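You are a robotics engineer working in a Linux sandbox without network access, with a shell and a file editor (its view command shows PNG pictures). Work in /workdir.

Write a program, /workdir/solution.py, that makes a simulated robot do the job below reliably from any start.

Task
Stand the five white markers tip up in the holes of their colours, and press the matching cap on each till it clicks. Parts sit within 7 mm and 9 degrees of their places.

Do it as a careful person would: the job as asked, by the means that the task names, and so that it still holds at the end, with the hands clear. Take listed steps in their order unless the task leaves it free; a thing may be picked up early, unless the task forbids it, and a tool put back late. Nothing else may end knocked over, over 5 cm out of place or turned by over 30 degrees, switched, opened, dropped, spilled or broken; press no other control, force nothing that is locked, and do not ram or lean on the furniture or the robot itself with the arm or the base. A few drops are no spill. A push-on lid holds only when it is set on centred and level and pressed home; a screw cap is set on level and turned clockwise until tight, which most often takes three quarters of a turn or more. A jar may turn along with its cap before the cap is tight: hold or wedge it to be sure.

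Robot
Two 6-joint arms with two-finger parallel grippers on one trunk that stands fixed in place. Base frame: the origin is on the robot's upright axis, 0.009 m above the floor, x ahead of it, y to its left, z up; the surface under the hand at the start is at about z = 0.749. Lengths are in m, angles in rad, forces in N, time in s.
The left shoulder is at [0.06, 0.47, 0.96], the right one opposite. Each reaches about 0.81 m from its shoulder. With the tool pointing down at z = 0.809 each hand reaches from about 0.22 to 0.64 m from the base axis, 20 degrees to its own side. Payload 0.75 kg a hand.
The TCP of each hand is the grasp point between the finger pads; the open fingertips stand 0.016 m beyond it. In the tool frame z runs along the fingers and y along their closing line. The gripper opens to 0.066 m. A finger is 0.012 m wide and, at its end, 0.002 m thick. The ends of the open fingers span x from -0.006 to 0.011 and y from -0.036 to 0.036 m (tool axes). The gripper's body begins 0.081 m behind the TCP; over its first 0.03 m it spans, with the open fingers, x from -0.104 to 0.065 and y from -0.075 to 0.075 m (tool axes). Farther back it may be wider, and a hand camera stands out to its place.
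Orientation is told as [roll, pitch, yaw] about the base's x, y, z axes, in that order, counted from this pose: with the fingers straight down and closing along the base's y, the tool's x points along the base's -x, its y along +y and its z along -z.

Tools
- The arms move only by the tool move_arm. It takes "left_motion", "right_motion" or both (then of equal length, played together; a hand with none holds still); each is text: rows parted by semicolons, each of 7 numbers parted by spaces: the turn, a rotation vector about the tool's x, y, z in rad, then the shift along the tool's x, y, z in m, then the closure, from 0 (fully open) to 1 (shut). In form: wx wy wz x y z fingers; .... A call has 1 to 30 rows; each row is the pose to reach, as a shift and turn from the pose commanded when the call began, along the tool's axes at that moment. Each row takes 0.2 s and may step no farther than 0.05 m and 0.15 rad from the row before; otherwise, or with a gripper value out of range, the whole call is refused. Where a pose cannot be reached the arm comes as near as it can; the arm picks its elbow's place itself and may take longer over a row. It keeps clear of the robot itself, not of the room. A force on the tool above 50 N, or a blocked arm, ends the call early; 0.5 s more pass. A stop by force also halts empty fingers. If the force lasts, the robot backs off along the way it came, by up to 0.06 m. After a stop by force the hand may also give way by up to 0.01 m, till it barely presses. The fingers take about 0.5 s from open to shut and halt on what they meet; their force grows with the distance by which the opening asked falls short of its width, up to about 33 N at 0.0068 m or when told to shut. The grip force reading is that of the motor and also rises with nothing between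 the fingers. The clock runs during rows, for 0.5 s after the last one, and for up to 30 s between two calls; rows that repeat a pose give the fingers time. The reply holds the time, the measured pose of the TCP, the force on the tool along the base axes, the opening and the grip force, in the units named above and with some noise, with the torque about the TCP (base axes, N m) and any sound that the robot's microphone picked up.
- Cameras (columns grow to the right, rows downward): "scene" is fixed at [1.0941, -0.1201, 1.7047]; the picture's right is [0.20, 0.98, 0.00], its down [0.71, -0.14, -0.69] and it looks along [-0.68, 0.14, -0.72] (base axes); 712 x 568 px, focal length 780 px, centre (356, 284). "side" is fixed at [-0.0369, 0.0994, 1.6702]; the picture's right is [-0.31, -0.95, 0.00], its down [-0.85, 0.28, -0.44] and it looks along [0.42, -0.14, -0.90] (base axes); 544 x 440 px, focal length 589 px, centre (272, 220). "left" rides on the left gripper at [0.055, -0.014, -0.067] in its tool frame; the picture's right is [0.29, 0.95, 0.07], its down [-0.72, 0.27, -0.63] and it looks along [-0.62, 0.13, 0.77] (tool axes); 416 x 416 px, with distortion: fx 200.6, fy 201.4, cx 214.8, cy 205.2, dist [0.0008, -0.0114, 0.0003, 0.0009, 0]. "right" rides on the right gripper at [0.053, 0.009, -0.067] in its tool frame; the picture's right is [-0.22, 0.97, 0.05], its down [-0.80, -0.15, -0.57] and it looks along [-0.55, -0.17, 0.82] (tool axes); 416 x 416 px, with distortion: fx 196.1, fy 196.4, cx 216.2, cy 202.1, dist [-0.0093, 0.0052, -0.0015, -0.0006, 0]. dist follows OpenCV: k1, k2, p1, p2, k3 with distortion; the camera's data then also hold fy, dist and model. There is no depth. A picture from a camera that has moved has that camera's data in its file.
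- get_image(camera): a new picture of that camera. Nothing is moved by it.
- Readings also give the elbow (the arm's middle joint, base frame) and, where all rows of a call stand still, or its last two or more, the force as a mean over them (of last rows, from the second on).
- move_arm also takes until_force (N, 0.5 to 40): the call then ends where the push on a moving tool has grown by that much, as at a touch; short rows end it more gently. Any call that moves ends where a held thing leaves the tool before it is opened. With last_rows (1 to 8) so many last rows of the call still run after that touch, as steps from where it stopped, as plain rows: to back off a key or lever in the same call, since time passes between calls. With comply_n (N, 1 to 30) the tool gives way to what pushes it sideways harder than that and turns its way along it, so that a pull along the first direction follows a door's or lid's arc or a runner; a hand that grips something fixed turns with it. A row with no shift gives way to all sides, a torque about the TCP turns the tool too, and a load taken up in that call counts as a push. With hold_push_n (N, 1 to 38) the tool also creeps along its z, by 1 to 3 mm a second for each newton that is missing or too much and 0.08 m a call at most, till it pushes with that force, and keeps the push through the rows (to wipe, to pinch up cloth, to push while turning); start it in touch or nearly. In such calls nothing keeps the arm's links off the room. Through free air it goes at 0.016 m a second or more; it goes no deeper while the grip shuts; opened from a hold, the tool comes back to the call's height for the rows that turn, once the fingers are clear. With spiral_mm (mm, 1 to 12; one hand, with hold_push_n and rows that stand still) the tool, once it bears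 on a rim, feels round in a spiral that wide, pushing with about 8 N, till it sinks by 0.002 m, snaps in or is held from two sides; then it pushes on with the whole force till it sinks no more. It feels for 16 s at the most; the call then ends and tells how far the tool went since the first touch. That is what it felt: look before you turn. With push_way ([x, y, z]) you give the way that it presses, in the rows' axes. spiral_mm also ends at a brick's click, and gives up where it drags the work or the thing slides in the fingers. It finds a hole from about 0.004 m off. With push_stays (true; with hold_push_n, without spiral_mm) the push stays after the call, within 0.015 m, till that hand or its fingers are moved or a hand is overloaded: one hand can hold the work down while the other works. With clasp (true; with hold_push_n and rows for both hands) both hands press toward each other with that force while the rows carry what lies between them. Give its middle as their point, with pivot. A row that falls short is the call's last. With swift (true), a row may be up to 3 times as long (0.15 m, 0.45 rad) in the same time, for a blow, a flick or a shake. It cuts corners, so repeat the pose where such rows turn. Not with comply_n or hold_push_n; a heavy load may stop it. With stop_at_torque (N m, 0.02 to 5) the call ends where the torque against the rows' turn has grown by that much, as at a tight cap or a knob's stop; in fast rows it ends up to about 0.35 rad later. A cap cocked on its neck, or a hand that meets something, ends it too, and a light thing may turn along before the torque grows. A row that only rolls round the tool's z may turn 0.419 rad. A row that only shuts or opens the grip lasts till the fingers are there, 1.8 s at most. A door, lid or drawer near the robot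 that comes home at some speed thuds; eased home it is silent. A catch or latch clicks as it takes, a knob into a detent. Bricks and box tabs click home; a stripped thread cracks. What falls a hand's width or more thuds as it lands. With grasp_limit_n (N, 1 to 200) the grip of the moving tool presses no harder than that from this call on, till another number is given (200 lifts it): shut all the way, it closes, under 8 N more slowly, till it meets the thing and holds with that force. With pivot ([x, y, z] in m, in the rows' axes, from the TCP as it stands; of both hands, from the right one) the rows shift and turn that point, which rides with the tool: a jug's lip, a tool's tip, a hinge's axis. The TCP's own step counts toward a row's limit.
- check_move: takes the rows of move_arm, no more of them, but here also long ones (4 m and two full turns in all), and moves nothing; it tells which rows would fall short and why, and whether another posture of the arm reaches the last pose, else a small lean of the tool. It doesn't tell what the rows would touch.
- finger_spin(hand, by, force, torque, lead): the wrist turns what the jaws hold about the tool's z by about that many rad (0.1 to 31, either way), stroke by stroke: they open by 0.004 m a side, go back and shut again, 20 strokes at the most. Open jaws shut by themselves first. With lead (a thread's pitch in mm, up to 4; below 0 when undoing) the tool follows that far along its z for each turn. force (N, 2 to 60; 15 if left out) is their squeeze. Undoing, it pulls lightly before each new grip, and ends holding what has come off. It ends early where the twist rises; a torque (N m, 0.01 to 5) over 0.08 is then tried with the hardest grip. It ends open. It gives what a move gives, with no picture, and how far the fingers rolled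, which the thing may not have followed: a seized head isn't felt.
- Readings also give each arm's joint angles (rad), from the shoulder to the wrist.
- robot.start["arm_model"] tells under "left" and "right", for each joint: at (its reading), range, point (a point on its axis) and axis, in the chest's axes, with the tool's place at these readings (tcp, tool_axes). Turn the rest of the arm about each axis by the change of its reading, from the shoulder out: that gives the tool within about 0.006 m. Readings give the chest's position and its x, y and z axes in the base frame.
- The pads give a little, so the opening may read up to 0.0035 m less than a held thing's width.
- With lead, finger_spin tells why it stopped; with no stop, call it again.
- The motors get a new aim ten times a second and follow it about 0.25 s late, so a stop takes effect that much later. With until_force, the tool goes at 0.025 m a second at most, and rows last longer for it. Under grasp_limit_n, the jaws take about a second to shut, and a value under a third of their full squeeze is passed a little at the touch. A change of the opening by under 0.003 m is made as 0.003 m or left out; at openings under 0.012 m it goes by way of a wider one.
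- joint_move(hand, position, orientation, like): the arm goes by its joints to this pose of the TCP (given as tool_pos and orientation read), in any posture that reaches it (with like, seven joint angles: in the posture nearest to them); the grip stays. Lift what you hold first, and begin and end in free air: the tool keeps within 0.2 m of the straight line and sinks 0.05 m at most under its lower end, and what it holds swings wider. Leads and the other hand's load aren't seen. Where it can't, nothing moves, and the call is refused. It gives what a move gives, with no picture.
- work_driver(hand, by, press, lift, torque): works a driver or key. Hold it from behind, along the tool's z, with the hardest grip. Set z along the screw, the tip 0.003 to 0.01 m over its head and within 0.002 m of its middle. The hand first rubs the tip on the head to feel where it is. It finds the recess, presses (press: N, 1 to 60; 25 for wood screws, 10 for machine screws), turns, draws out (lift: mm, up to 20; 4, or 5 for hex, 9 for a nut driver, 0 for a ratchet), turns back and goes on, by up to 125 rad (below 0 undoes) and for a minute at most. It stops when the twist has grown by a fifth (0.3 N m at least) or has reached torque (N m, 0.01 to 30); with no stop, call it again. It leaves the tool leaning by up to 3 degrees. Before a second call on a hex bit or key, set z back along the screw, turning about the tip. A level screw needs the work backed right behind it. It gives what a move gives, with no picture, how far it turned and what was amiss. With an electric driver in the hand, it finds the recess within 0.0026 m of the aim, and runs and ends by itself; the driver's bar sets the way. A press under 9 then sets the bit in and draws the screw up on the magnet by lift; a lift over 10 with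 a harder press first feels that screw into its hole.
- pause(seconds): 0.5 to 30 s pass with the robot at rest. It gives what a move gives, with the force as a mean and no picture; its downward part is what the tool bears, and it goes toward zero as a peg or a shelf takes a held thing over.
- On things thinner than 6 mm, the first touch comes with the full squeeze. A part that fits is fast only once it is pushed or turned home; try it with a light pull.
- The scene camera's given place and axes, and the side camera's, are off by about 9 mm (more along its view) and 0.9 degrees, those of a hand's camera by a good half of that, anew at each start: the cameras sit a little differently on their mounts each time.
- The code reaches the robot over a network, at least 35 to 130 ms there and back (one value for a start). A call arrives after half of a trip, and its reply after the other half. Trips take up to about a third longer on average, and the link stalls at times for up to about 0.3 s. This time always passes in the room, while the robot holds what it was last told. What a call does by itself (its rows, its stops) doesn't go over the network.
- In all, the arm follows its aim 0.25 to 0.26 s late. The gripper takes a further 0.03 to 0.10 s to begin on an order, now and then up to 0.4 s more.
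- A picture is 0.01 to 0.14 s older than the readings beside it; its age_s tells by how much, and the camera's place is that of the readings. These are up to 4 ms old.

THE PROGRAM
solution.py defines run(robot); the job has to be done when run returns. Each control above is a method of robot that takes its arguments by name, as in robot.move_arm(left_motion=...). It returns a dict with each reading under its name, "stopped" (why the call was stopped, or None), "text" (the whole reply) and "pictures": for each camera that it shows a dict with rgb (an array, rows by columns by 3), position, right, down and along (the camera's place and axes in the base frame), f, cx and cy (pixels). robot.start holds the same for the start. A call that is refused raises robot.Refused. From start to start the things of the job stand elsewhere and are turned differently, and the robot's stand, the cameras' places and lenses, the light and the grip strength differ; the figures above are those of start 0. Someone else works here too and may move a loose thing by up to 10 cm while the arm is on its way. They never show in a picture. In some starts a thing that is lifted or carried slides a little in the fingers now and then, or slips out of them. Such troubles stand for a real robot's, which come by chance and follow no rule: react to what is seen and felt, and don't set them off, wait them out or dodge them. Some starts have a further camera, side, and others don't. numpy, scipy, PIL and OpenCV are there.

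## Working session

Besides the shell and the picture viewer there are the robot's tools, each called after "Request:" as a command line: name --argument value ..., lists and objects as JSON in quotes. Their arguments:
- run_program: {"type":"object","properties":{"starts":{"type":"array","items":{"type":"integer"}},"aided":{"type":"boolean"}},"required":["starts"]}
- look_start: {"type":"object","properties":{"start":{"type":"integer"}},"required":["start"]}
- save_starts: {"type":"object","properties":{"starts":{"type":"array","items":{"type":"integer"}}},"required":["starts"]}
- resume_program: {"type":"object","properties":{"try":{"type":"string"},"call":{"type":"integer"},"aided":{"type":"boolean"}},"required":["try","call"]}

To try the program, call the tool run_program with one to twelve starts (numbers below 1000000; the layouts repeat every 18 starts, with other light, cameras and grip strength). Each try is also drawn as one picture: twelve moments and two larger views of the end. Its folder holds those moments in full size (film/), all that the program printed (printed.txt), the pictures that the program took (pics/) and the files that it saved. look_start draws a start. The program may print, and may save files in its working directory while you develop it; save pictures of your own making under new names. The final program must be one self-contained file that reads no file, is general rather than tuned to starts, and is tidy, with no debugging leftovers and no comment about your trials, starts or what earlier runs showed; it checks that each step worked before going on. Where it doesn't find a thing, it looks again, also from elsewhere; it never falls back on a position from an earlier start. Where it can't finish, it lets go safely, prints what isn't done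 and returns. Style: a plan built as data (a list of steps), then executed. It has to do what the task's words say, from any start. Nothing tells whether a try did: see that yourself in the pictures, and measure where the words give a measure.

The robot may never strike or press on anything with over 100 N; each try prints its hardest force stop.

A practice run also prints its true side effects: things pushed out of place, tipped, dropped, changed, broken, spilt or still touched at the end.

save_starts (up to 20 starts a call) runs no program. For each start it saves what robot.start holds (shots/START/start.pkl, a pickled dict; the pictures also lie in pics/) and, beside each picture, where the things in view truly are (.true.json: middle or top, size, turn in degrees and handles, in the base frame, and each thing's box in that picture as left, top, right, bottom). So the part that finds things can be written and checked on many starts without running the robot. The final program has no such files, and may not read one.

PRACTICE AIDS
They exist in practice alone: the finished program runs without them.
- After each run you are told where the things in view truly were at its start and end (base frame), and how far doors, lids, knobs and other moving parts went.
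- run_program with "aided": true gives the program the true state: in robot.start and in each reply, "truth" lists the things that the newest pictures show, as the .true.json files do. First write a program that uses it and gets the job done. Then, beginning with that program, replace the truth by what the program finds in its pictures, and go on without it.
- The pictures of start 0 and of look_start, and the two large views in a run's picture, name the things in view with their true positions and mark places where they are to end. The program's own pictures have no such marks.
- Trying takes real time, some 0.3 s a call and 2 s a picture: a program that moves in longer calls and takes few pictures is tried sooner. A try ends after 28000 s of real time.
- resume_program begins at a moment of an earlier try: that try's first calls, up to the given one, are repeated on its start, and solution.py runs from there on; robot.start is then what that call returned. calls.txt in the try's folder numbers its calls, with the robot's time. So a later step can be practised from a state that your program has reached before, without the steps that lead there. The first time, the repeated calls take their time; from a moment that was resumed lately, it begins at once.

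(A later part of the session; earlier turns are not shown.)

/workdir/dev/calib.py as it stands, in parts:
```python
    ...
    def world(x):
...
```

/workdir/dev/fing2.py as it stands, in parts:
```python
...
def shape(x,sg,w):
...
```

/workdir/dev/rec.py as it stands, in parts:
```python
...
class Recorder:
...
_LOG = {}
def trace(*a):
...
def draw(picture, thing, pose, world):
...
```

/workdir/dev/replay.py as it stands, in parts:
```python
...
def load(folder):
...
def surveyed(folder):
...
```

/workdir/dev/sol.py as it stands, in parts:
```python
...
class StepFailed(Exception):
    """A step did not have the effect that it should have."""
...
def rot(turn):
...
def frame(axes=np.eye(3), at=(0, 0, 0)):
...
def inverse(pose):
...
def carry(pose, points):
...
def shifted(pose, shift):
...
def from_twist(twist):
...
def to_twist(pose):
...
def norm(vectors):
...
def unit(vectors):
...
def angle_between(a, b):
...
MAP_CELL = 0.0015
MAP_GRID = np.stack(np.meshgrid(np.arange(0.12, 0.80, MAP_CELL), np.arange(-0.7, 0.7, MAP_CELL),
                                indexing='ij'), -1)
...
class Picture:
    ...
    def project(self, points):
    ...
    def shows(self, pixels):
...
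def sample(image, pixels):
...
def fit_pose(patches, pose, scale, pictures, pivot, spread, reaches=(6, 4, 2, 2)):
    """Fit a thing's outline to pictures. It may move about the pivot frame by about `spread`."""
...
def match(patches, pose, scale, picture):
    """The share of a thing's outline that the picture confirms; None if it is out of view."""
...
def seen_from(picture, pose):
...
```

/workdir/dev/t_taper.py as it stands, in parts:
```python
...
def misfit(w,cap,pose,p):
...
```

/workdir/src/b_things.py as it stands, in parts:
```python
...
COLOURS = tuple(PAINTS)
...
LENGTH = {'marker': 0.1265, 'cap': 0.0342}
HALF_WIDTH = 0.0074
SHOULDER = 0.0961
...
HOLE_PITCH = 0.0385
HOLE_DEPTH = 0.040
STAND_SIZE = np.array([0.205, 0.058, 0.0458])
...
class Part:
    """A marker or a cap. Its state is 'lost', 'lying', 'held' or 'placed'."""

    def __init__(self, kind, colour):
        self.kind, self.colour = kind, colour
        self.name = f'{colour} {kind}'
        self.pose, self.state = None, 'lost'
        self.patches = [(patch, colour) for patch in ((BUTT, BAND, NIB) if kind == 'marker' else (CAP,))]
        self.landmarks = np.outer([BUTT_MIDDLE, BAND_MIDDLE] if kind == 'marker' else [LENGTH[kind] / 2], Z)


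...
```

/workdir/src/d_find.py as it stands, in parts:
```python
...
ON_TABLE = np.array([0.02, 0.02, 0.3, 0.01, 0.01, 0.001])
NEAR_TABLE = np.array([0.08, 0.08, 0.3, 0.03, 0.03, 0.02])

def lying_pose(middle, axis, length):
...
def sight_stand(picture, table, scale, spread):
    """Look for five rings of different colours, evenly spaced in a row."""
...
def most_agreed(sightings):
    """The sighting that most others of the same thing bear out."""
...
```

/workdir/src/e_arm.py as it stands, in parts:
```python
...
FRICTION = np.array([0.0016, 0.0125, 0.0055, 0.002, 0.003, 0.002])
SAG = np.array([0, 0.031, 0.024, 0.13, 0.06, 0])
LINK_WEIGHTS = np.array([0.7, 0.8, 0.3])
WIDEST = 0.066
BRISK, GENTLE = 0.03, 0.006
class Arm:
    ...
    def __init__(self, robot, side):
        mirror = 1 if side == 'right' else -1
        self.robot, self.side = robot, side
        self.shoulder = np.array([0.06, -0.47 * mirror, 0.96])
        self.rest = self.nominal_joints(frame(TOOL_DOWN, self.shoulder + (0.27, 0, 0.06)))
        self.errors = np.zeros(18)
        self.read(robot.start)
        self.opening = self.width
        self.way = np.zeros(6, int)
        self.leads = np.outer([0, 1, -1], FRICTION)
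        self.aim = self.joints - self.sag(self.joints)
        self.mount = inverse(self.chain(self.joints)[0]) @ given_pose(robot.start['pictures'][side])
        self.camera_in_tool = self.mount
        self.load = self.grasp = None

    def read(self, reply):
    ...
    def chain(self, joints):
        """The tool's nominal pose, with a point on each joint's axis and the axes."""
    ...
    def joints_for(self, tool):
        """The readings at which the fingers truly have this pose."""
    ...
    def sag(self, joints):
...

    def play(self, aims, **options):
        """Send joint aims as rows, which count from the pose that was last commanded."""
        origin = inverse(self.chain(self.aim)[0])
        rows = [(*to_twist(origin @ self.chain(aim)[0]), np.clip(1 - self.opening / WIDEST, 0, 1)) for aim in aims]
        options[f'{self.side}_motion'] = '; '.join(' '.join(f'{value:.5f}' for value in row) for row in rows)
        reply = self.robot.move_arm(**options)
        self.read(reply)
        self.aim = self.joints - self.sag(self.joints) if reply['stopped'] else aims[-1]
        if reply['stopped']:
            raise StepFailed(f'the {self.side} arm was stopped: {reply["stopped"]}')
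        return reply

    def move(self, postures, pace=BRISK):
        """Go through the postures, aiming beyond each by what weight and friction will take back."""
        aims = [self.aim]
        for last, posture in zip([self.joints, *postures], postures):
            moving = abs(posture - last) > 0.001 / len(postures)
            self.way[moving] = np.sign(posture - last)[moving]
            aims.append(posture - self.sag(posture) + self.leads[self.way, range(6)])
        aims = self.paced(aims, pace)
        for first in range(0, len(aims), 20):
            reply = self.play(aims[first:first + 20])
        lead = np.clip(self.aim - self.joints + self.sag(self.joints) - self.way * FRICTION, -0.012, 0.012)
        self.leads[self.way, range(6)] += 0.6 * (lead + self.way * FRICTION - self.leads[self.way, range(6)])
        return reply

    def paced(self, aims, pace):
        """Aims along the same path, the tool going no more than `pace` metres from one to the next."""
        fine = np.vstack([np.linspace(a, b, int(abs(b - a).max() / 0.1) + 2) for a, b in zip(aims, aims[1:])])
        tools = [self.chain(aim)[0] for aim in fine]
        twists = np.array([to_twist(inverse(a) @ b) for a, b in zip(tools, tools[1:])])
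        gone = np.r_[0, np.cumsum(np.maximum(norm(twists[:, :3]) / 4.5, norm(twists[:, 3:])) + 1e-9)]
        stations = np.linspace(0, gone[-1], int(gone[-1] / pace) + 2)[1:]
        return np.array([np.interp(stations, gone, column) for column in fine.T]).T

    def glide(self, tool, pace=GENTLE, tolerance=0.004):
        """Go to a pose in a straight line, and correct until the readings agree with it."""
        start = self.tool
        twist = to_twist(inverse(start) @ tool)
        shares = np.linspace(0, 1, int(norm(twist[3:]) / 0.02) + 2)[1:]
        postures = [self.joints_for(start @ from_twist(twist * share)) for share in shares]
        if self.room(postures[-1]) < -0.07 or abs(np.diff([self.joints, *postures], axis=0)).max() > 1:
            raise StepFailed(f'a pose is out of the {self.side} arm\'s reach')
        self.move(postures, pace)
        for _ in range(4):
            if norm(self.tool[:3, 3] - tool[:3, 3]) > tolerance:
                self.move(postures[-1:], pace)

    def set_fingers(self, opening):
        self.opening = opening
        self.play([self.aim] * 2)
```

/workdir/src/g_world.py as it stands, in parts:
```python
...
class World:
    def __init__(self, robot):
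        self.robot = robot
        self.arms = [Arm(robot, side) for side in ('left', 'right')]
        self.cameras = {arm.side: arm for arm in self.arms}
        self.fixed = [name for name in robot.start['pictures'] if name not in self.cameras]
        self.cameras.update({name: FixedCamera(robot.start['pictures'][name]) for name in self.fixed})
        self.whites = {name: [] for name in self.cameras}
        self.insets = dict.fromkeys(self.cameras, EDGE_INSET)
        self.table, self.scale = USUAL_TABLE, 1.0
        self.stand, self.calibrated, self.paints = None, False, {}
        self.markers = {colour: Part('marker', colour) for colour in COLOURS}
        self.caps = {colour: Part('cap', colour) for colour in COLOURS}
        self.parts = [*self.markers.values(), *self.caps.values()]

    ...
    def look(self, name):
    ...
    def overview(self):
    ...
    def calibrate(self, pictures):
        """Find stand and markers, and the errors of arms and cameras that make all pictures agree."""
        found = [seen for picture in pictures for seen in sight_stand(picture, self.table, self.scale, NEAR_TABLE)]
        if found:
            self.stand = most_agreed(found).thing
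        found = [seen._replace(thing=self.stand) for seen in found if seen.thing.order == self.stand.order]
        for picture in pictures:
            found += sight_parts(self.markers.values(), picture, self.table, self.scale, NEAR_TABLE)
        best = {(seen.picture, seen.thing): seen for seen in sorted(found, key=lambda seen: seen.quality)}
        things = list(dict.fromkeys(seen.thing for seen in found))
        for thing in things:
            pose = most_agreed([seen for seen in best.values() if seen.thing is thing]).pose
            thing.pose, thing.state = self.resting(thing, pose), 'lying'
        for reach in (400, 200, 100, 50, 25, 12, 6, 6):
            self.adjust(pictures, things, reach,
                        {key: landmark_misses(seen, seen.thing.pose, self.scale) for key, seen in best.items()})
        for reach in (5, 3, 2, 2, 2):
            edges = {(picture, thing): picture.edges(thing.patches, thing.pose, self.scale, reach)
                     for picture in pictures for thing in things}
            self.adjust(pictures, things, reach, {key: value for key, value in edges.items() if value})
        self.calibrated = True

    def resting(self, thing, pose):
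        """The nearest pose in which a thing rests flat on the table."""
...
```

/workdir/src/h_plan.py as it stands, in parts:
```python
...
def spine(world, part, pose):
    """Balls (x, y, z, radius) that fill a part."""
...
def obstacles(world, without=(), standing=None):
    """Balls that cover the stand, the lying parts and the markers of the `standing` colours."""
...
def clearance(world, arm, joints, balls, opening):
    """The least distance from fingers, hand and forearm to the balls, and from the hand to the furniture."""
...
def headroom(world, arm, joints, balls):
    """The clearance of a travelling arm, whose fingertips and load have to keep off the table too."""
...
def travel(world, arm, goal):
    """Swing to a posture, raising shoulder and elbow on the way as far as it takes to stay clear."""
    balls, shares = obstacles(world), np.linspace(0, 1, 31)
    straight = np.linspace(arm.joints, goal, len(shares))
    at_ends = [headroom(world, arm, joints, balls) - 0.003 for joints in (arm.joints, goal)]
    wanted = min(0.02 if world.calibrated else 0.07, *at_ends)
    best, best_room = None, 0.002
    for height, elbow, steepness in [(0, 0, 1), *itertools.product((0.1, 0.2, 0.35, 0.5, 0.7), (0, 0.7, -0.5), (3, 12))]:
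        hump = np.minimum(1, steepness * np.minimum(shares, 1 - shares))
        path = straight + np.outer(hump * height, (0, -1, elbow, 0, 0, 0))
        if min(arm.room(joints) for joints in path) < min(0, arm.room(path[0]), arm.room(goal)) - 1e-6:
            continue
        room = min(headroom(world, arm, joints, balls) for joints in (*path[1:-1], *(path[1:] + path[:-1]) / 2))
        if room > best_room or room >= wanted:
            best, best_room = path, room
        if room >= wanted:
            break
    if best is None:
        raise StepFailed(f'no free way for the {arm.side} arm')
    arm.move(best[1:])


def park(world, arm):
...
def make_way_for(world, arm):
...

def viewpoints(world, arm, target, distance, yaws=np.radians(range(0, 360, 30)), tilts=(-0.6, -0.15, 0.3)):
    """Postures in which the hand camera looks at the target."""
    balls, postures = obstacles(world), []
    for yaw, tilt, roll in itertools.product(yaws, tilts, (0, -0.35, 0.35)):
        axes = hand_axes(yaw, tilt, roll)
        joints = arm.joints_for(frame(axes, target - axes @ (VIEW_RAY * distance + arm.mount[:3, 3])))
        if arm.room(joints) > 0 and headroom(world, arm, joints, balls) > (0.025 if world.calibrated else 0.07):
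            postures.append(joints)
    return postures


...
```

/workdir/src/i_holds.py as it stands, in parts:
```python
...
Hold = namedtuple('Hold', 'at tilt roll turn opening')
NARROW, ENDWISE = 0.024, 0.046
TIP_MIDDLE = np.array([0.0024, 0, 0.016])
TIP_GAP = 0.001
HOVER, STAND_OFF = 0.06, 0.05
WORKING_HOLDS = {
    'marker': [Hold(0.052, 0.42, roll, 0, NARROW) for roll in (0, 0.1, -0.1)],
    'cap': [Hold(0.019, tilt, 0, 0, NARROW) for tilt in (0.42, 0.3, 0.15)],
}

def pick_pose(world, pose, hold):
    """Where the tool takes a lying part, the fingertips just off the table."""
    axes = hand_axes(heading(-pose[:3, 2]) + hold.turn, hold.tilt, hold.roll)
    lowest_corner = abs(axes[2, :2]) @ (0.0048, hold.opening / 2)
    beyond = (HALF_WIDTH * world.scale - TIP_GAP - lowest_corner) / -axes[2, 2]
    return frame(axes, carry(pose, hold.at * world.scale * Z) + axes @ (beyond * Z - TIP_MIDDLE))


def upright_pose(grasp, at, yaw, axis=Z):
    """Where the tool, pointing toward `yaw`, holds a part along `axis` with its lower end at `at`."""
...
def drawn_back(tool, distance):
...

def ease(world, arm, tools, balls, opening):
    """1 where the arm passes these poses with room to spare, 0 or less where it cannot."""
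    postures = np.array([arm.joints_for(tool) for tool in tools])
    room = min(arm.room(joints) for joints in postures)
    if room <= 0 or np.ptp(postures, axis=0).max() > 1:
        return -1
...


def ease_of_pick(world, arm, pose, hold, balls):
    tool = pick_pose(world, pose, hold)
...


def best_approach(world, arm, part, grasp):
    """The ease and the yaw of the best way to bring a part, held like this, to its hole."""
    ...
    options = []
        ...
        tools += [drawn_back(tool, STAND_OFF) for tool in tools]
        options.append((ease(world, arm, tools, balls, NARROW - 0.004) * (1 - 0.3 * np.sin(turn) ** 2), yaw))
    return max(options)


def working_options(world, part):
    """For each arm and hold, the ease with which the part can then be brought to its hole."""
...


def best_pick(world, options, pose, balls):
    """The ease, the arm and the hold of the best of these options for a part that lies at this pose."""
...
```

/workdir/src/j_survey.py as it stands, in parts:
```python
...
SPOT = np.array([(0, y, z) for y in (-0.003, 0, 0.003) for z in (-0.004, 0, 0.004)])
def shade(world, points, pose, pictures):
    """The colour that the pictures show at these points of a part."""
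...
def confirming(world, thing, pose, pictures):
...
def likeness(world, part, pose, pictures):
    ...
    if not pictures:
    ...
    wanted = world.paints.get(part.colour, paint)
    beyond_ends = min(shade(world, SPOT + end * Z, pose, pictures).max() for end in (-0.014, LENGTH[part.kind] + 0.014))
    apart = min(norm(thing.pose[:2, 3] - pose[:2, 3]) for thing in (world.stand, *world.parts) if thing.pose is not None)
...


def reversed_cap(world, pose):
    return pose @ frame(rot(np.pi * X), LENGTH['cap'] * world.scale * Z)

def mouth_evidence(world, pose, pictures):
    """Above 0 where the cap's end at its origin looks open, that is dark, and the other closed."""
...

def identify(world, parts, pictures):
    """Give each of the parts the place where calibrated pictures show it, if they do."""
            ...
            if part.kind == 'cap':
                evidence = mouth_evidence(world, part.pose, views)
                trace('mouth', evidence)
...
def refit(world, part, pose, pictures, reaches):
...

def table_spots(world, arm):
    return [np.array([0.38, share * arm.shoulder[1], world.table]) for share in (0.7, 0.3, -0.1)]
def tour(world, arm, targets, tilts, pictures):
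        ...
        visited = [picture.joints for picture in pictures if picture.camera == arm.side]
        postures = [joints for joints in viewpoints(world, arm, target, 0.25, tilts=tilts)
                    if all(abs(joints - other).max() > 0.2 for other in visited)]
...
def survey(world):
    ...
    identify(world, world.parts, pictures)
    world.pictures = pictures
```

```bash
cd /workdir && python - <<'E'
import re
def sub(f,a,b,n=1):
    s=open(f).read();assert a in s,(f,a);open(f,'w').write(s.replace(a,b))
def cut(f,a,b,new):
    s=open(f).read();i=s.index(a);j=s.index(b,i) if b else len(s);open(f,'w').write(s[:i]+new+s[j:])
open('/workdir/dev/ed.py','w').write('''def sub(f,a,b):
    f='/workdir/'+f;s=open(f).read();assert a in s,(f,a);open(f,'w').write(s.replace(a,b))
def cut(f,a,b,new):
    f='/workdir/'+f;s=open(f).read();i=s.index(a);j=s.index(b,i) if b else len(s);open(f,'w').write(s[:i]+new+s[j:])
''')
sub('src/b_things.py','HOLE_DEPTH = 0.040','HOLE_DEPTH = 0.0386')
sub('src/b_things.py',"'held' or 'placed'.","'held', 'placed' or, of a cap, 'home'.")
f='src/e_arm.py'
sub(f,"LINK_WEIGHTS =","COMPLIANCE = np.array([0.004, 0.004, 0.0035, 0.010, 0.0045, 0.03])\nLINK_WEIGHTS =")
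sub(f,"self.load = self.grasp = None","self.load = self.hold = self.grasp = None")
sub(f,"    def play(self","""    def give(self, joints, force):
        \"\"\"How far beyond these joints to aim for the tool to push with this force.\"\"\"
        tool, points, axes = self.chain(joints)
        return COMPLIANCE * (np.cross(axes, tool[:3, 3] - points) @ force)

    def play(self""")
cut(f,"        for first in range(0, len(aims), 20):","    def paced",'''        for first in range(0, len(aims), 20):
            self.play(aims[first:first + 20])

    def learn(self):
        """After a move in free air, note by how much each joint's aim had to lead it."""
        usual = self.way * FRICTION
        lead = usual + np.clip(self.aim - self.joints + self.sag(self.joints) - usual, -0.014, 0.014)
        self.leads[self.way, range(6)] += 0.6 * (lead - self.leads[self.way, range(6)])
        return lead

    def swing(self, postures):
        self.move(postures, BRISK)
        self.aim = self.joints - self.sag(self.joints) + self.learn()

''')
sub(f,"def move(self, postures, pace=BRISK)","def move(self, postures, pace)")
cut(f,"    def glide(","    def set_fingers",'''    def glide(self, tool, pace=GENTLE):
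        """Go toward a pose in a straight line. The arm is soft, so it stops short at what it meets."""
        start = self.tool
        twist = to_twist(inverse(start) @ tool)
        shares = np.linspace(0, 1, int(norm(twist[3:]) / 0.02) + 2)[1:]
        postures = [self.joints_for(start @ from_twist(twist * share)) for share in shares]
        if self.room(postures[-1]) < -0.07 or abs(np.diff([self.joints, *postures], axis=0)).max() > 1:
            raise StepFailed(f"a pose is out of the {self.side} arm's reach")
        self.move(postures, pace)

    def settle(self, tool, tolerance):
        """Glide to a pose in free air, and correct until the readings agree with it."""
        for _ in range(6):
            self.glide(tool)
            self.learn()
            if norm(self.tool[:3, 3] - tool[:3, 3]) < tolerance:
                break

''')
sub('src/h_plan.py',"arm.move(best[1:])","arm.swing(best[1:])")
f='src/i_holds.py'
sub(f,"""}


def pick_pose""","""}
MOVING_HOLDS = {
    'marker': [Hold(at, tilt, roll, turn, NARROW) for at in (0.058, 0.035, 0.078) for tilt in (0, 0.35, -0.4)
               for roll in (0, 0.12, -0.12, 0.24, -0.24) for turn in (0, np.pi)],
    'cap': [Hold(0.017, tilt, roll, turn, NARROW) for tilt in (0, 0.35, -0.35, -0.7)
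            for roll in (0, 0.2, -0.2) for turn in (0, np.pi)]
    + [Hold(0.017, tilt, 0, turn, ENDWISE) for tilt in (0, 0.35, -0.35, -0.7) for turn in (np.pi / 2, -np.pi / 2)],
}
HARDEST_PRESS = 40


def pick_pose""")
cut(f,"def ease(","def ease_of_pick",'''def ease(world, arm, tools, balls, opening, press=0):
    """1 where the arm passes these poses with room to spare, 0 or less where it cannot."""
    postures = np.array([arm.joints_for(tool) for tool in tools])
    room = min(arm.room(joints) for joints in (*postures, postures[0] + arm.give(postures[0], -press * Z)))
    if room <= 0 or np.ptp(postures, axis=0).max() > 1:
        return -1
    return min(1, room / 0.15, *(clearance(world, arm, joints, balls, opening) / 0.007 for joints in postures))


''')
sub(f,"""        options.append((ease(world, arm, tools, balls, NARROW - 0.004) * (1 - 0.3 * np.sin(turn) ** 2), yaw))""",
"""        worth = ease(world, arm, tools, balls, LOOSE, HARDEST_PRESS / 2 * (part.kind == 'cap'))
        options.append((worth * (1 - 0.3 * np.sin(turn) ** 2), yaw))""")
sub(f,"NARROW, ENDWISE = 0.024, 0.046","LOOSE, NARROW, ENDWISE = 0.020, 0.024, 0.046")
cut(f,"def working_options","def best_pick",'''def planned_grasp(world, hold):
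    pose = lying_pose(Z, X, 0)
    return inverse(pick_pose(world, pose, hold)) @ pose


def working_options(world, part):
    """For each arm and hold, the ease with which the part can then be brought to its hole."""
    return {(arm, hold): 0.85 ** rank * best_approach(world, arm, part, planned_grasp(world, hold))[0]
            for arm in world.arms for rank, hold in enumerate(WORKING_HOLDS[part.kind])}


''')
open(f,'a').write('''

def free_places(world, part):
    """Poses on the bare table, clear of the other things, in which the part could lie. Near ones first."""
    others = obstacles(world, [part])[:, :2]
    length = LENGTH[part.kind] * world.scale
    middles = MAP_GRID[::12, ::12][world.bare[::12, ::12]]
    for middle in middles[np.argsort(norm(middles - carry(part.pose, length / 2 * Z)[:2]))]:
        for turn in np.radians([0, 45, -45, 90, -90, 135, -135, 180]):
            pose = lying_pose(np.r_[middle, world.table + HALF_WIDTH * world.scale], rot(turn * Z) @ part.pose[:3, 2], length)
            points = spine(world, part, pose)[:, :2]
            cells = np.clip((points - MAP_GRID[0, 0]) / MAP_CELL, 0, np.array(world.bare.shape) - 1).astype(int)
            if world.bare[tuple(cells.T)].all() and norm(points[:, None] - others).min() > 0.036:
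                yield pose


def plan_relocation(world, part, options, later_balls, least):
    """An arm, a hold and a new place for a part, from which one of the options is easier than `least`."""
    balls = obstacles(world, [part])
    ways = [(ease_of_pick(world, arm, part.pose, hold, balls) * (1 - 2 * abs(hold.roll) - 0.2 * abs(hold.tilt))
             * (1 - 0.2 * abs(np.sin(hold.turn))), arm, hold) for arm in world.arms for hold in MOVING_HOLDS[part.kind]]
    ways = sorted((way for way in ways if way[0] > 0), key=lambda way: -way[0])
    ways = [way for arm in world.arms for way in [way for way in ways if way[1] is arm][:3]]
    if not ways or max(options.values()) <= least:
        return None
    best, best_worth = None, 0
    for pose in itertools.islice(free_places(world, part), 2500):
        afterwards = best_pick(world, options, pose, later_balls)[0]
        for worth, arm, hold in ways if afterwards > least else ():
            worth *= afterwards * ease_of_pick(world, arm, pose, hold._replace(roll=0), balls)
            if worth > best_worth:
                best, best_worth = (arm, hold, pose), worth
        if best_worth > 0.75 * max(way[0] for way in ways) * max(options.values()):
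            break
    return best
''')
f='src/j_survey.py'
cut(f,"    beyond_ends =","def reversed_cap",'''    beyond_ends = np.array([[shade(world, SPOT + (0, side, end), pose, pictures).max() for side in (0, -0.016, 0.016)]
                            for end in (-0.018, LENGTH[part.kind] + 0.018)])
    dark_barrel = (beyond_ends[:, 1:].min(1) - beyond_ends[:, 0]).max()
    apart = min(norm(thing.pose[:2, 3] - pose[:2, 3]) for thing in (world.stand, *world.parts) if thing.pose is not None)
    return (np.mean(matches[len(matches) // 2:]) - 2 * norm(paint / paint.sum() - wanted / wanted.sum())
            - 0.2 * abs(np.log(paint.sum() / wanted.sum())) - max(0, dark_barrel - 0.3) - 1.5 * max(0, apart - 0.15))


''')
cut(f,"def mouth_evidence","def identify",'''def misfit(world, part, pose, picture):
    edges = picture.edges(part.patches, refit(world, part, pose, [picture], (3, 2, 2)), world.scale, 2)
    return np.minimum((edges.misses - np.median(edges.misses)) ** 2, 1).sum() if edges and edges.match else 0


def mouth_evidence(world, cap, pictures):
    """Above 0 where the end at the cap's origin looks like its mouth: dark inside, and not tapered."""
    evidence = 0
    for picture, (sign, end) in itertools.product(pictures, ((1, cap.pose), (-1, reversed_cap(world, cap.pose)))):
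        evidence -= sign * misfit(world, cap, end, picture)
        sight = picture.eye - end[:3, 3]
        size = -unit(sight) @ end[:3, 2] * 0.011 * picture.lens[0, 0] / norm(sight)
        if size > 3.5 and picture.shows(picture.project(carry(end, np.outer((0, 0.02), Z)))).all():
            inside, outside = (shade(world, points, end, [picture]).max() for points in (0 * Z, SPOT + 0.017 * Z))
            evidence += sign * 20 * min(size / 8, 1) ** 2 * np.clip((0.45 - inside / outside) / 0.15, -1, 1)
    return evidence


''')
sub(f,"mouth_evidence(world, part.pose, views)","mouth_evidence(world, part, views)")
sub(f,"def table_spots",'''def bare_table(world, pictures):
    """A map of where a part may be laid down: on pale table, off its near edge and away from other things."""
    points = np.dstack([MAP_GRID, np.full(MAP_GRID.shape[:2], world.table)])
    votes = 0
    for picture in pictures:
        pixels = picture.project(points)
        steep = unit(picture.eye - points)[..., 2] > 0.5
        votes += (picture.shows(pixels) & steep) * (sample(picture.pale, pixels) - 0.5)
    pale, among = (votes > 0).astype(np.uint8), np.zeros(votes.shape, np.uint8)
    cells = ((obstacles(world)[:, 1::-1] - MAP_GRID[0, 0, ::-1]) / MAP_CELL).astype(np.int32)
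    for cell in cells:
        cv2.circle(pale, cell.tolist(), int(0.016 / MAP_CELL), 1, -1)
    cv2.fillConvexPoly(among, cv2.convexHull(np.vstack([cells + np.int32(step) for step in ((0, 0), (-40, 60), (40, 60))])), 1)
    return (cv2.distanceTransform(cv2.medianBlur(pale, 5), cv2.DIST_L2, 3) * MAP_CELL > 0.025) & (among > 0)


def check_stand(world, pictures):
    """See that the stand is still in its place, and follow it if it is not."""
    stand = world.stand
    pose = fit_pose(stand.patches, stand.pose, world.scale, pictures, stand.pose, UPRIGHT)
    if max(match(stand.patches, pose, world.scale, picture) or 0 for picture in pictures) < 0.4:
        found = [seen for picture in pictures for seen in sight_stand(picture, world.table, world.scale, UPRIGHT)]
        pose = most_agreed(found).pose if found else stand.pose
    trace('stand', (pose[:3, 3] - stand.pose[:3, 3]) * 1e3, [match(stand.patches, pose, world.scale, p) for p in pictures])
    stand.pose = world.resting(stand, pose)


def search(world, part):
    """Look for a part that is not where it was: by the fixed cameras, then from more and more places."""
    make_way_for(world, None)
    pictures = world.overview()
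    check_stand(world, pictures)
    identify(world, [part], pictures)
    targets = [] if part.pose is None else [carry(part.pose, part.landmarks).mean(0)]
    targets += [*carry(world.stand.pose, np.outer((-0.08, 0.08), Y))]
    targets += [spot for arm in world.arms for spot in table_spots(world, arm)]
    for target in targets:
        views = [(arm.room(joints), arm, joints) for arm in world.arms
                 for joints in viewpoints(world, arm, np.r_[target[:2], world.table], 0.25, (0, 0.3))]
        if views:
            _, arm, joints = max(views, key=lambda view: view[0])
            make_way_for(world, arm)
            arm.opening = WIDEST
            travel(world, arm, joints)
            pictures.append(world.look(arm.side))
            identify(world, [part], pictures)
        if part.state == 'lying':
            return
    raise StepFailed(f'the {part.name} was not found')


# ---------------------------------------------------------------- the survey

def table_spots''')
sub(f,"0.25, tilts=tilts)","0.25, tilts)")
sub(f,"    world.pictures = pictures\n","    world.bare = bare_table(world, pictures)\n")
sub('src/d_find.py',"NEAR_TABLE =","UPRIGHT = np.array([0.001, 0.001, 0.1, 0.01, 0.01, 0.0002])\nNEAR_TABLE =")
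f='src/h_plan.py'
sub(f,"distance, yaws=np.radians(range(0, 360, 30)), tilts=(-0.6, -0.15, 0.3)):","distance, tilts):")
sub(f,"itertools.product(yaws, tilts,","itertools.product(np.radians(range(0, 360, 30)), tilts,")
sub('src/g_world.py',"self.stand, self.calibrated, self.paints = None, False, {}","self.stand, self.bare, self.calibrated, self.paints = None, None, False, {}")
sub('src/g_world.py',"""        if found:
            self.stand = most_agreed(found).thing""","""        if not found:
            raise StepFailed('the stand was not found')
        self.stand = most_agreed(found).thing""")
E
cat > src/k_handle.py <<'E'
# ---------------------------------------------------------------- handling a part

SLID = (0.01, 0.3, 0.01, 0.005, 0.0005, 0.003)
KEPT = (0.004, 0.003, 0.004, 0.002, 0.0003, 0.0002)
THINNEST_GRIP = 0.008


def between_pads(grasp):
    """The pose into which closing fingers push a part that lies across them."""
    axis = unit(grasp[:3, 2] * (1, 0, 1))
    return frame(np.c_[np.cross(Y, axis), Y, axis], grasp[:3, 3] * (1, 0, 1))


def take(world, part, arm, hold):
    """Pick up a lying part, looking at it again from above and from close by."""
    make_way_for(world, arm)
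    arm.opening = hold.opening + 0.02
    travel(world, arm, arm.joints_for(shifted(pick_pose(world, part.pose, hold), HOVER * Z)))
    for rise, tolerance in ((0.018, 0.002), (0.001, 0.0012)):
        picture = world.look(arm.side)
        pose = refit(world, part, part.pose, [picture], (12, 8, 4, 2, 2))
        trace('take', part.name, (pose[:3, 3] - part.pose[:3, 3]) * 1e3, match(part.patches, pose, world.scale, picture))
        draw(picture, part, pose, world)
        if not confirming(world, part, pose, [picture]):
            part.state = 'lost'
            raise StepFailed(f'the {part.name} is no longer where it was')
        part.pose, arm.opening = pose, hold.opening
        if part.kind == 'cap' and mouth_evidence(world, part, [picture]) < -4:
            part.pose = reversed_cap(world, pose)
            raise StepFailed(f'the {part.name} lies the other way round')
        arm.settle(shifted(pick_pose(world, pose, hold), rise * Z), tolerance)
    arm.set_fingers(0)
    if arm.width < THINNEST_GRIP:
        part.state = 'lost'
        raise StepFailed(f'the fingers missed the {part.name}')
    grasp = inverse(arm.tool) @ part.pose
    trace('gripped', arm.width, arm.force, carry(grasp, hold.at * world.scale * Z) * 1e3, grasp[:3, 3] * 1e3, grasp[:3, 2] * 57.3)
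    arm.load, arm.hold, part.state = part, hold, 'held'
    arm.grasp = grasp if hold.opening == ENDWISE else between_pads(grasp)
    arm.glide(shifted(arm.tool, HOVER * Z), STEADY)
    check_load(world, arm, [world.look(arm.side)])


def check_load(world, arm, pictures):
    """See that the part is still held, and how it sits in the fingers. The hand's picture comes first."""
    part = arm.load
    views = [seen_from(picture, inverse(arm.tool) @ picture.pose) for picture in pictures]
    pinch = frame(at=carry(arm.grasp, arm.hold.at * Z))
    kept, slid = (fit_pose(part.patches, arm.grasp, world.scale, views[:1], pinch, spread, reaches)
                  for spread, reaches in ((KEPT, (4, 2, 2)), (SLID, (24, 16, 12, 8, 4, 2, 2))))
    matches = [match(part.patches, grasp, world.scale, views[0]) or 0 for grasp in (kept, slid)]
    grasp = kept if matches[0] > matches[1] - 0.08 else slid
    if views[1:]:
        grasp = fit_pose(part.patches, grasp, world.scale, views, pinch, np.multiply(SLID, 0.2), (3, 2, 2))
    trace('load', arm.width, *[np.r_[g[:3, 3] * 1e3, g[2, 2] * 57.3] for g in (kept, slid, grasp)], matches, [match(part.patches, grasp, world.scale, v) for v in views[1:]])
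    draw(views[0], part, grasp, world)
    if arm.width < THINNEST_GRIP or max(matches) < 0.45:
        raise StepFailed(f'the {part.name} has slipped')
    arm.grasp = grasp


def let_go(arm, opening, state):
    arm.set_fingers(opening)
    arm.load.state, arm.load = state, None


def lay_down(world, arm, pose):
    """Lay the held part on the table, at about this pose."""
    part, tool = arm.load, pick_pose(world, pose, arm.hold._replace(roll=0))
    balls = spine(world, part, tool @ arm.grasp)
    tool = shifted(tool, max(0, world.table - (balls[:, 2] - balls[:, 3]).min()) * Z)
    travel(world, arm, arm.joints_for(shifted(tool, HOVER / 2 * Z)))
    arm.settle(shifted(tool, 0.005 * Z), 0.002)
    arm.glide(tool)
    part.pose = world.resting(part, arm.tool @ arm.grasp)
    let_go(arm, arm.hold.opening, 'lying' if arm.width > THINNEST_GRIP else 'lost')
    arm.glide(shifted(tool, HOVER * Z), STEADY)


def lay_ready(world, part, standing=()):
    """See to it that a part lies where an arm can take it to its hole. Returns that arm and hold."""
    options = working_options(world, part)
    for last_try in (False, False, True):
        if part.state == 'lost':
            search(world, part)
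        balls = obstacles(world, [part], standing)
        worth, arm, hold = best_pick(world, options, part.pose, balls)
        move = None if worth > 0.35 or last_try else plan_relocation(world, part, options, balls, max(0, 1.5 * worth))
        trace('plan', part.name, worth, arm.side, tuple(hold), list(options.values()), move and (move[0].side, tuple(move[1]), move[2][:3, 3] * 1e3))
        if move is None:
            break
        arm, hold, pose = move
        take(world, part, arm, hold)
        lay_down(world, arm, pose)
    if worth <= 0:
        raise StepFailed(f'no arm can take the {part.name} to its hole')
    return arm, hold


def bring(world, part, height):
    """Fetch a part and hold it upright, a little back from that height over its hole.

    Returns the arm, the yaw of its approach, and the hole as that arm has to aim at it.
    """
    check_stand(world, [world.look(world.fixed[0])])
    arm, hold = lay_ready(world, part)
    take(world, part, arm, hold)
    worth, yaw = best_approach(world, arm, part, arm.grasp)
    if worth < -0.5:
        raise StepFailed(f'the {part.name} sits badly in the fingers')
    expected = world.hole(part.colour)
    travel(world, arm, arm.joints_for(drawn_back(upright_pose(arm.grasp, expected + height * Z, yaw), STAND_OFF)))
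    picture, others = world.look(arm.side), world.overview()
    check_stand(world, others)
    hole = world.hole(part.colour)
    if norm(hole - expected) > 0.01:
        raise StepFailed('the stand has been moved')
    return arm, yaw, picture, others


def hole_seen(world, colour, picture):
    """Where a hole is by a hand's own picture, which makes up for what the calibration leaves."""
    stand = world.stand
    pose = fit_pose(stand.patches, stand.pose, world.scale, [picture], frame(at=world.hole(colour)),
                    (0.005, 0.005, 0.02, 0.004, 0.004, 0.002), (8, 4, 2, 2))
    hole = carry(pose, stand.holes[colour] * world.scale)
    trace('hole', (hole - world.hole(colour)) * 1e3, match(stand.patches, pose, world.scale, picture))
    if (match(stand.patches, pose, world.scale, picture) or 0) < 0.4:
        raise StepFailed(f'the {colour} hole is not where it was')
    return hole


def standing_pose(world, marker, pictures):
    """How a marker stands in its hole by these pictures; None if they do not show it there."""
    pose = frame(marker.pose[:3, :3], world.hole(marker.colour) - HOLE_DEPTH * world.scale * Z)
    pose = fit_pose(marker.patches[1:], pose, world.scale, pictures, pose,
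                    (0.05, 0.05, 0.3, 0.001, 0.001, 0.003), (20, 12, 8, 4, 2, 2))
    matches = [match(marker.patches[1:], pose, world.scale, picture) or 0 for picture in pictures]
    trace('lean', (pose[:3, 3] - world.hole(marker.colour)) * 1e3, pose[:3, 2] * 57.3, matches)
    draw(pictures[0], marker, pose, world)
    return pose if matches[0] > 0.5 and angle_between(pose[:3, 2], Z) < 0.17 else None


# ---------------------------------------------------------------- the steps of the job

PROBES = np.array([(0, 0, 0), (-1.5, 0, 0), (1.5, 0, 0), (0, 1.5, 0), (0, -1.5, 0), (-3, 0, 0), (3, 0, 0)]) / 1000


def stand_marker(world, colour):
    marker = world.markers[colour]
    arm, yaw, picture, others = bring(world, marker, 0.01)
    hole = hole_seen(world, colour, picture)
    check_load(world, arm, [picture] + [seen_from(other, shifted(other.pose, hole - world.hole(colour))) for other in others])
    for probe in PROBES:
        spot = hole + rot(yaw * Z) @ probe
        arm.settle(upright_pose(arm.grasp, spot + 0.008 * Z, yaw), 0.002)
        check_load(world, arm, [world.look(arm.side)])
        arm.settle(upright_pose(arm.grasp, spot + 0.0025 * Z, yaw), 0.0008)
        arm.glide(upright_pose(arm.grasp, spot - 0.007 * Z, yaw), CREEPING)
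        depth = hole[2] - (arm.tool @ arm.grasp)[2, 3]
        trace('probe', probe * 1e3, ((arm.tool @ arm.grasp)[:3, 3] - hole) @ rot(yaw * Z) * 1e3, arm.force)
        if depth > 0.004:
            break
    else:
        raise StepFailed(f'the {marker.name} does not go into its hole')
    balls = obstacles(world)
    tools = [upright_pose(arm.grasp, spot - depth * Z, yaw) for depth in np.linspace(0.034, 0.020, 8)]
    arm.glide(next((tool for tool in tools if ease(world, arm, [tool], balls, LOOSE) > 0.2), tools[-1]))
    marker.pose = arm.tool @ arm.grasp
    trace('down', (marker.pose[:3, 3] - hole) * 1e3, arm.force)
    if hole[2] - marker.pose[2, 3] < 0.015:
        arm.glide(upright_pose(arm.grasp, spot + 0.01 * Z, yaw))
        raise StepFailed(f'the {marker.name} jams in its hole')
    let_go(arm, LOOSE, 'placed')
    arm.glide(drawn_back(arm.tool, STAND_OFF), STEADY)
    arm.set_fingers(ENDWISE)
    if standing_pose(world, marker, [world.look(arm.side)]) is None:
        marker.state = 'lost'
        raise StepFailed(f'the {marker.name} does not stand in its hole')


def put_cap_on(world, colour):
    cap, marker = world.caps[colour], world.markers[colour]
    if marker.state != 'placed':
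        raise StepFailed(f'the {marker.name} does not stand')
    length = LENGTH['marker'] * world.scale
    arm, yaw, picture, others = bring(world, cap, length - HOLE_DEPTH + 0.01)
    check_load(world, arm, [picture])
    pictures = [picture]
    for height in (length + 0.008, length):
        pose = standing_pose(world, marker, pictures)
        if pose is None:
            raise StepFailed(f'the {marker.name} was not seen in its hole')
        arm.settle(upright_pose(arm.grasp, carry(pose, height * Z), yaw, pose[:3, 2]), 0.001)
        if height > length:
            pictures.append(world.look(arm.side))
            check_load(world, arm, pictures[-1:])
    arm.glide(upright_pose(arm.grasp, carry(pose, (SHOULDER * world.scale + 0.007) * Z), yaw, pose[:3, 2]), CREEPING)
    reached = carry(inverse(pose), (arm.tool @ arm.grasp)[:3, 3]) - SHOULDER * world.scale * Z
    trace('over', reached * 1e3, arm.force)
    if reached[2] > 0.017:
        arm.glide(shifted(arm.tool, 0.025 * Z))
        raise StepFailed(f'the {cap.name} does not go over the tip')
    marker.pose = pose
    let_go(arm, LOOSE, 'placed')
    seat = carry(pose, SHOULDER * world.scale * Z)
    for k in range(3):
        arm.settle(upright_pose(arm.grasp, seat + 0.002 * Z, yaw), 0.001)
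        picture = world.look(arm.side)
        trace('covered', sample(picture.labels, picture.project(seat + np.outer(np.arange(-4, 16) / 1000, Z) + 0.007 * unit((picture.eye - seat) * (1, 1, 0)))))
        covered = sample(picture.labels, picture.project(seat + np.outer(np.arange(5, 9) / 1000, Z) + 0.007 * unit((picture.eye - seat) * (1, 1, 0)))).all()
        arm.set_fingers(0)
        if covered:
            break
        arm.set_fingers(LOOSE)
    start, correction = arm.tool, np.zeros(6)
    arm.way = np.sign(arm.joints_for(shifted(start, -0.005 * Z)) - arm.joints).astype(int)
    for force in range(4, HARDEST_PRESS + 1, 4):
        goal = arm.joints_for(shifted(start, (arm.tool[2, 3] - start[2, 3]) * Z))
        correction += 0.6 * (goal - arm.joints)
        reply = arm.play([goal - arm.sag(goal) + arm.way * FRICTION + arm.give(goal, -force * Z) + correction])
        extra = [l for l in reply['text'].split('\n') if not l.startswith(('left', 'right', 'time', 'chest'))]
        trace('press', force, (arm.tool[:3, 3] - start[:3, 3]) * 1e3, arm.force, correction * 1e3, extra)
        if 'click' in reply['text'] or norm(arm.force) > HARDEST_PRESS:
            break
    world.look(arm.side)
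    arm.glide(arm.tool)
    arm.glide(shifted(arm.tool, 0.008 * Z))
    world.look(arm.side)
    arm.glide(shifted(start, 0.0 * Z))
    arm.set_fingers(LOOSE)
    arm.glide(drawn_back(arm.tool, STAND_OFF), STEADY)
    world.look(arm.side)


def withdraw(world, arm):
    """Back out of a tight spot by the freest straight way."""
    balls, tool = obstacles(world), arm.tool
    if headroom(world, arm, arm.joints, balls) > 0.012:
        return
    ways = [unit(up * Z - back * tool[:3, 2]) for up, back in ((1, 0), (0, 1), (1, 1))]

    def freedom(way):
        postures = [arm.joints_for(shifted(tool, distance * way)) for distance in (0.01, 0.025, 0.05)]
        return sum(headroom(world, arm, joints, balls) + min(0, arm.room(joints)) for joints in postures)

    arm.glide(shifted(tool, 0.05 * max(ways, key=freedom)))


def recover(world):
    """After a failed step: get the hands free, and lay back what they still hold."""
    for arm in world.arms:
        if arm.load and arm.width < THINNEST_GRIP:
            let_go(arm, NARROW, 'lost')
        if not arm.load and arm.opening < LOOSE:
            arm.set_fingers(max(LOOSE, arm.width + 0.006))
        withdraw(world, arm)
        if arm.load:
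            lay_down(world, arm, arm.load.pose)
E
sed -i 's/^BRISK, GENTLE = .*/BRISK, STEADY, GENTLE, CREEPING = 0.03, 0.012, 0.006, 0.003/' src/e_arm.py; sed -i 's/^TIP_GAP = 0.001/TIP_GAP = 0.0005/' src/i_holds.py
cat > dev/m1.py <<'E'
def run(robot):
    _LOG['r'] = Recorder(robot)
    w = World(_LOG['r'])
    survey(w)
    cv2.imwrite('bare.png', w.bare * np.uint8(255))
    for f in (lambda w, c: lay_ready(w, w.caps[c], COLOURS), stand_marker, put_cap_on):
        for c in COLOURS:
            for k in range(3):
                try: f(w, c); break
                except StepFailed as e:
                    trace('FAILED', e); recover(w)
    for a in w.arms: park(w, a)
    w.overview()
E
python dev/build.py rec m1; cat > dev/t_plan.py <<'E'
from replay import *
import time
for f in sys.argv[1:]:
    w,P=surveyed('/workdir/runs/'+f);t=time.time();identify(w,w.parts,P);print('id',time.time()-t);w.bare=bare_table(w,P);print('bare',time.time()-t,w.bare[::12,::12].sum())
    for p in w.parts:
        t=time.time();o=working_options(w,p);balls=obstacles(w,[p],COLOURS if p.kind=='cap' else ());worth,arm,hold=best_pick(w,o,p.pose,balls)
        m=None if worth>.35 else plan_relocation(w,p,o,balls,max(0,1.5*worth))
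        print(p.name,'%.2f'%worth,arm.side,np.array(list(o.values())),m and (m[0].side,tuple(m[1]),m[2][:3,3]*1e3),'%.1fs'%(time.time()-t))
E
cd dev; python t_plan.py 009_start0 008_start13
```

```text
id 7.18962836265564
bare 8.09740400314331 283
red marker 0.72 left [ 1.   0.8  0.7 -0.1 -0.  -0. ] None 0.2s
orange marker 0.36 right [0.9 0.8 0.7 0.4 0.3 0.3] None 0.2s
green marker 0.92 left [0.9 0.8 0.7 0.6 0.5 0.4] None 0.2s
blue marker 0.71 left [0.9 0.8 0.7 0.9 0.8 0.7] None 0.2s
purple marker 0.53 right [0.9 0.8 0.7 1.  0.8 0.7] None 0.2s
red cap -0.20 right [ 1.   0.8  0.7  0.2  0.2 -0.3] ('right', (0.017, 0, 0, 0, 0.024), array([ 328.9, -119.6,  761.1])) 1.4s
orange cap 1.00 left [1.  0.8 0.7 0.7 0.4 0.2] None 0.2s
green cap 0.72 right [1.  0.8 0.7 0.9 0.7 0.7] None 0.2s
blue cap 0.85 left [1.  0.8 0.7 1.  0.8 0.7] None 0.2s
purple cap -0.72 left [1.  0.8 0.7 1.  0.8 0.7] ('left', (0.017, 0, 0, 1.5707963267948966, 0.046), array([353.1,  95.2, 761.1])) 0.4s
id 5.1951446533203125
bare 6.109318971633911 362
red marker -0.72 right [-0.7 -0.6 -0.5  1.   0.8  0.7] ('left', (0.058, 0, 0, 0, 0.024), array([389.1, 140.6, 771.5])) 0.4s
orange marker 0.63 right [-0.7 -0.6 -0.5  0.6  0.6  0.5] None 0.2s
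green marker -0.51 right [-0.7 -0.6 -0.5  0.6  0.6  0.5] None 0.6s
blue marker 0.08 right [-0.7 -0.6 -0.5  0.6  0.6  0.5] ('right', (0.035, 0, -0.12, 3.141592653589793, 0.024), array([ 328.7, -178.5,  771.5])) 0.3s
purple marker 0.99 right [0.  0.  0.  1.  0.8 0.7] None 0.2s
red cap -0.72 right [-0.7 -0.6 -0.5  1.   0.8  0.7] ('left', (0.017, 0, 0, 3.141592653589793, 0.024), array([347.3, 122.2, 771.5])) 0.4s
orange cap -0.72 right [-0.7 -0.6 -0.5  1.   0.8  0.7] ('left', (0.017, 0, 0, 0, 0.024), array([430.2,  90. , 771.5])) 0.2s
green cap 0.85 right [-0.7 -0.6 -0.5  1.   0.8  0.7] None 0.2s
blue cap -0.51 right [-0.7 -0.6 -0.5  1.   0.8  0.5] ('left', (0.017, 0, 0, 0, 0.024), array([405.2,  26.6, 771.5])) 0.2s
purple cap 0.99 right [0.2 0.1 0.1 1.  0.8 0.5] None 0.2s
```

Request:
run_program --starts '[0,13]' --aided true

```text
start 0: the program ran to its end; ended at 673 s after 509 calls; force stops 0; side effects: none; picture: runs/010_start0/film.png
truly, at the start (base frame, m): marker stand middle [0.422, 0.051, 0.773], turned -91.0 degrees; red brush marker middle [0.396, 0.196, 0.757], turned 95.0 degrees; orange brush marker middle [0.375, -0.184, 0.757], turned 72.0 degrees; green brush marker middle [0.348, 0.244, 0.757], turned -75.0 degrees; blue brush marker middle [0.322, 0.007, 0.757], turned 23.0 degrees; purple brush marker middle [0.416, -0.089, 0.757], turned 90.0 degrees; red marker cap middle [0.489, -0.133, 0.757], turned -6.0 degrees; orange marker cap middle [0.338, 0.281, 0.757], turned 30.0 degrees; green marker cap middle [0.281, -0.03, 0.757], turned 123.0 degrees; blue marker cap middle [0.448, 0.27, 0.757], turned -73.0 degrees; purple marker cap middle [0.483, 0.082, 0.757], turned -79.0 degrees; white thumb nut middle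 [0.388, -0.387, 0.778], turned -80.0 degrees; runner cover middle [0.388, -0.389, 0.765], turned -80.0 degrees; refill middle [0.388, -0.385, 0.761], turned -80.0 degrees; purple runner middle [0.388, -0.389, 0.767], turned -80.0 degrees; flower print scrap middle [0.594, 0.302, 0.751], turned -150.0 degrees
truly, at the end (base frame, m): marker stand middle [0.425, 0.052, 0.773], turned -92.0 degrees; red brush marker middle [0.427, 0.131, 0.821], turned -102.0 degrees; orange brush marker middle [0.427, 0.092, 0.821], turned -76.0 degrees; green brush marker middle [0.425, 0.053, 0.821], turned -91.0 degrees; blue brush marker middle [0.424, 0.013, 0.821], turned -92.0 degrees; purple brush marker middle [0.422, -0.026, 0.821], turned -73.0 degrees; red marker cap middle [0.427, 0.131, 0.873], turned 174.0 degrees; orange marker cap middle [0.427, 0.092, 0.873], turned -179.0 degrees; green marker cap middle [0.425, 0.053, 0.873], turned -172.0 degrees; blue marker cap middle [0.424, 0.013, 0.873], turned 178.0 degrees; purple marker cap middle [0.422, -0.026, 0.873], turned 176.0 degrees; white thumb nut middle [0.388, -0.387, 0.778], turned -80.0 degrees; runner cover middle [0.388, -0.389, 0.765], turned -80.0 degrees; refill middle [0.388, -0.385, 0.761], turned -80.0 degrees; purple runner middle [0.388, -0.389, 0.767], turned -80.0 degrees; cassette middle [0.486, -0.379, 0.758], turned -88.0 degrees

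start 13: the program ran to its end; ended at 534 s after 420 calls; force stops 0; side effects: none; picture: runs/010_start13/film.png
truly, at the start (base frame, m): marker stand middle [0.367, -0.252, 0.787], turned -177.0 degrees; red brush marker middle [0.366, 0.153, 0.772], turned 75.0 degrees; orange brush marker middle [0.285, -0.011, 0.772], turned -172.0 degrees; green brush marker middle [0.37, 0.231, 0.772], turned -93.0 degrees; blue brush marker middle [0.38, -0.19, 0.772], turned -90.0 degrees; purple brush marker middle [0.372, -0.106, 0.772], turned 96.0 degrees; red marker cap middle [0.342, 0.271, 0.772], turned -43.0 degrees; orange marker cap middle [0.426, 0.087, 0.772], turned -14.0 degrees; green marker cap middle [0.335, -0.032, 0.772], turned -76.0 degrees; blue marker cap middle [0.384, 0.017, 0.772], turned -112.0 degrees; purple marker cap middle [0.365, 0.057, 0.772], turned 29.0 degrees; white thumb nut middle [0.289, -0.442, 0.797], turned -96.0 degrees; runner cover middle [0.288, -0.444, 0.783], turned -96.0 degrees; refill middle [0.289, -0.439, 0.777], turned -96.0 degrees; purple runner middle [0.288, -0.444, 0.784], turned -96.0 degrees; cassette middle [0.461, -0.457, 0.773], turned -50.0 degrees
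truly, at the end (base frame, m): marker stand middle [0.367, -0.252, 0.787], turned -177.0 degrees; red brush marker middle [0.366, 0.153, 0.772], turned 75.0 degrees; orange brush marker middle [0.405, -0.251, 0.834], turned -1.0 degrees; green brush marker middle [0.366, -0.252, 0.834], turned 3.0 degrees; blue brush marker middle [0.38, -0.19, 0.772], turned -90.0 degrees; purple brush marker middle [0.293, -0.255, 0.834], turned -158.0 degrees; red marker cap middle [0.333, 0.111, 0.772], turned 48.0 degrees; orange marker cap middle [0.405, -0.251, 0.883], turned -84.0 degrees; green marker cap middle [0.366, -0.252, 0.883], turned -88.0 degrees; blue marker cap middle [0.388, 0.021, 0.772], turned 23.0 degrees; purple marker cap middle [0.293, -0.255, 0.883], turned -90.0 degrees; white thumb nut middle [0.289, -0.442, 0.797], turned -96.0 degrees; runner cover middle [0.288, -0.444, 0.783], turned -96.0 degrees; refill middle [0.289, -0.439, 0.777], turned -96.0 degrees; purple runner middle [0.288, -0.444, 0.784], turned -96.0 degrees; cassette middle [0.461, -0.457, 0.773], turned -50.0 degrees
```

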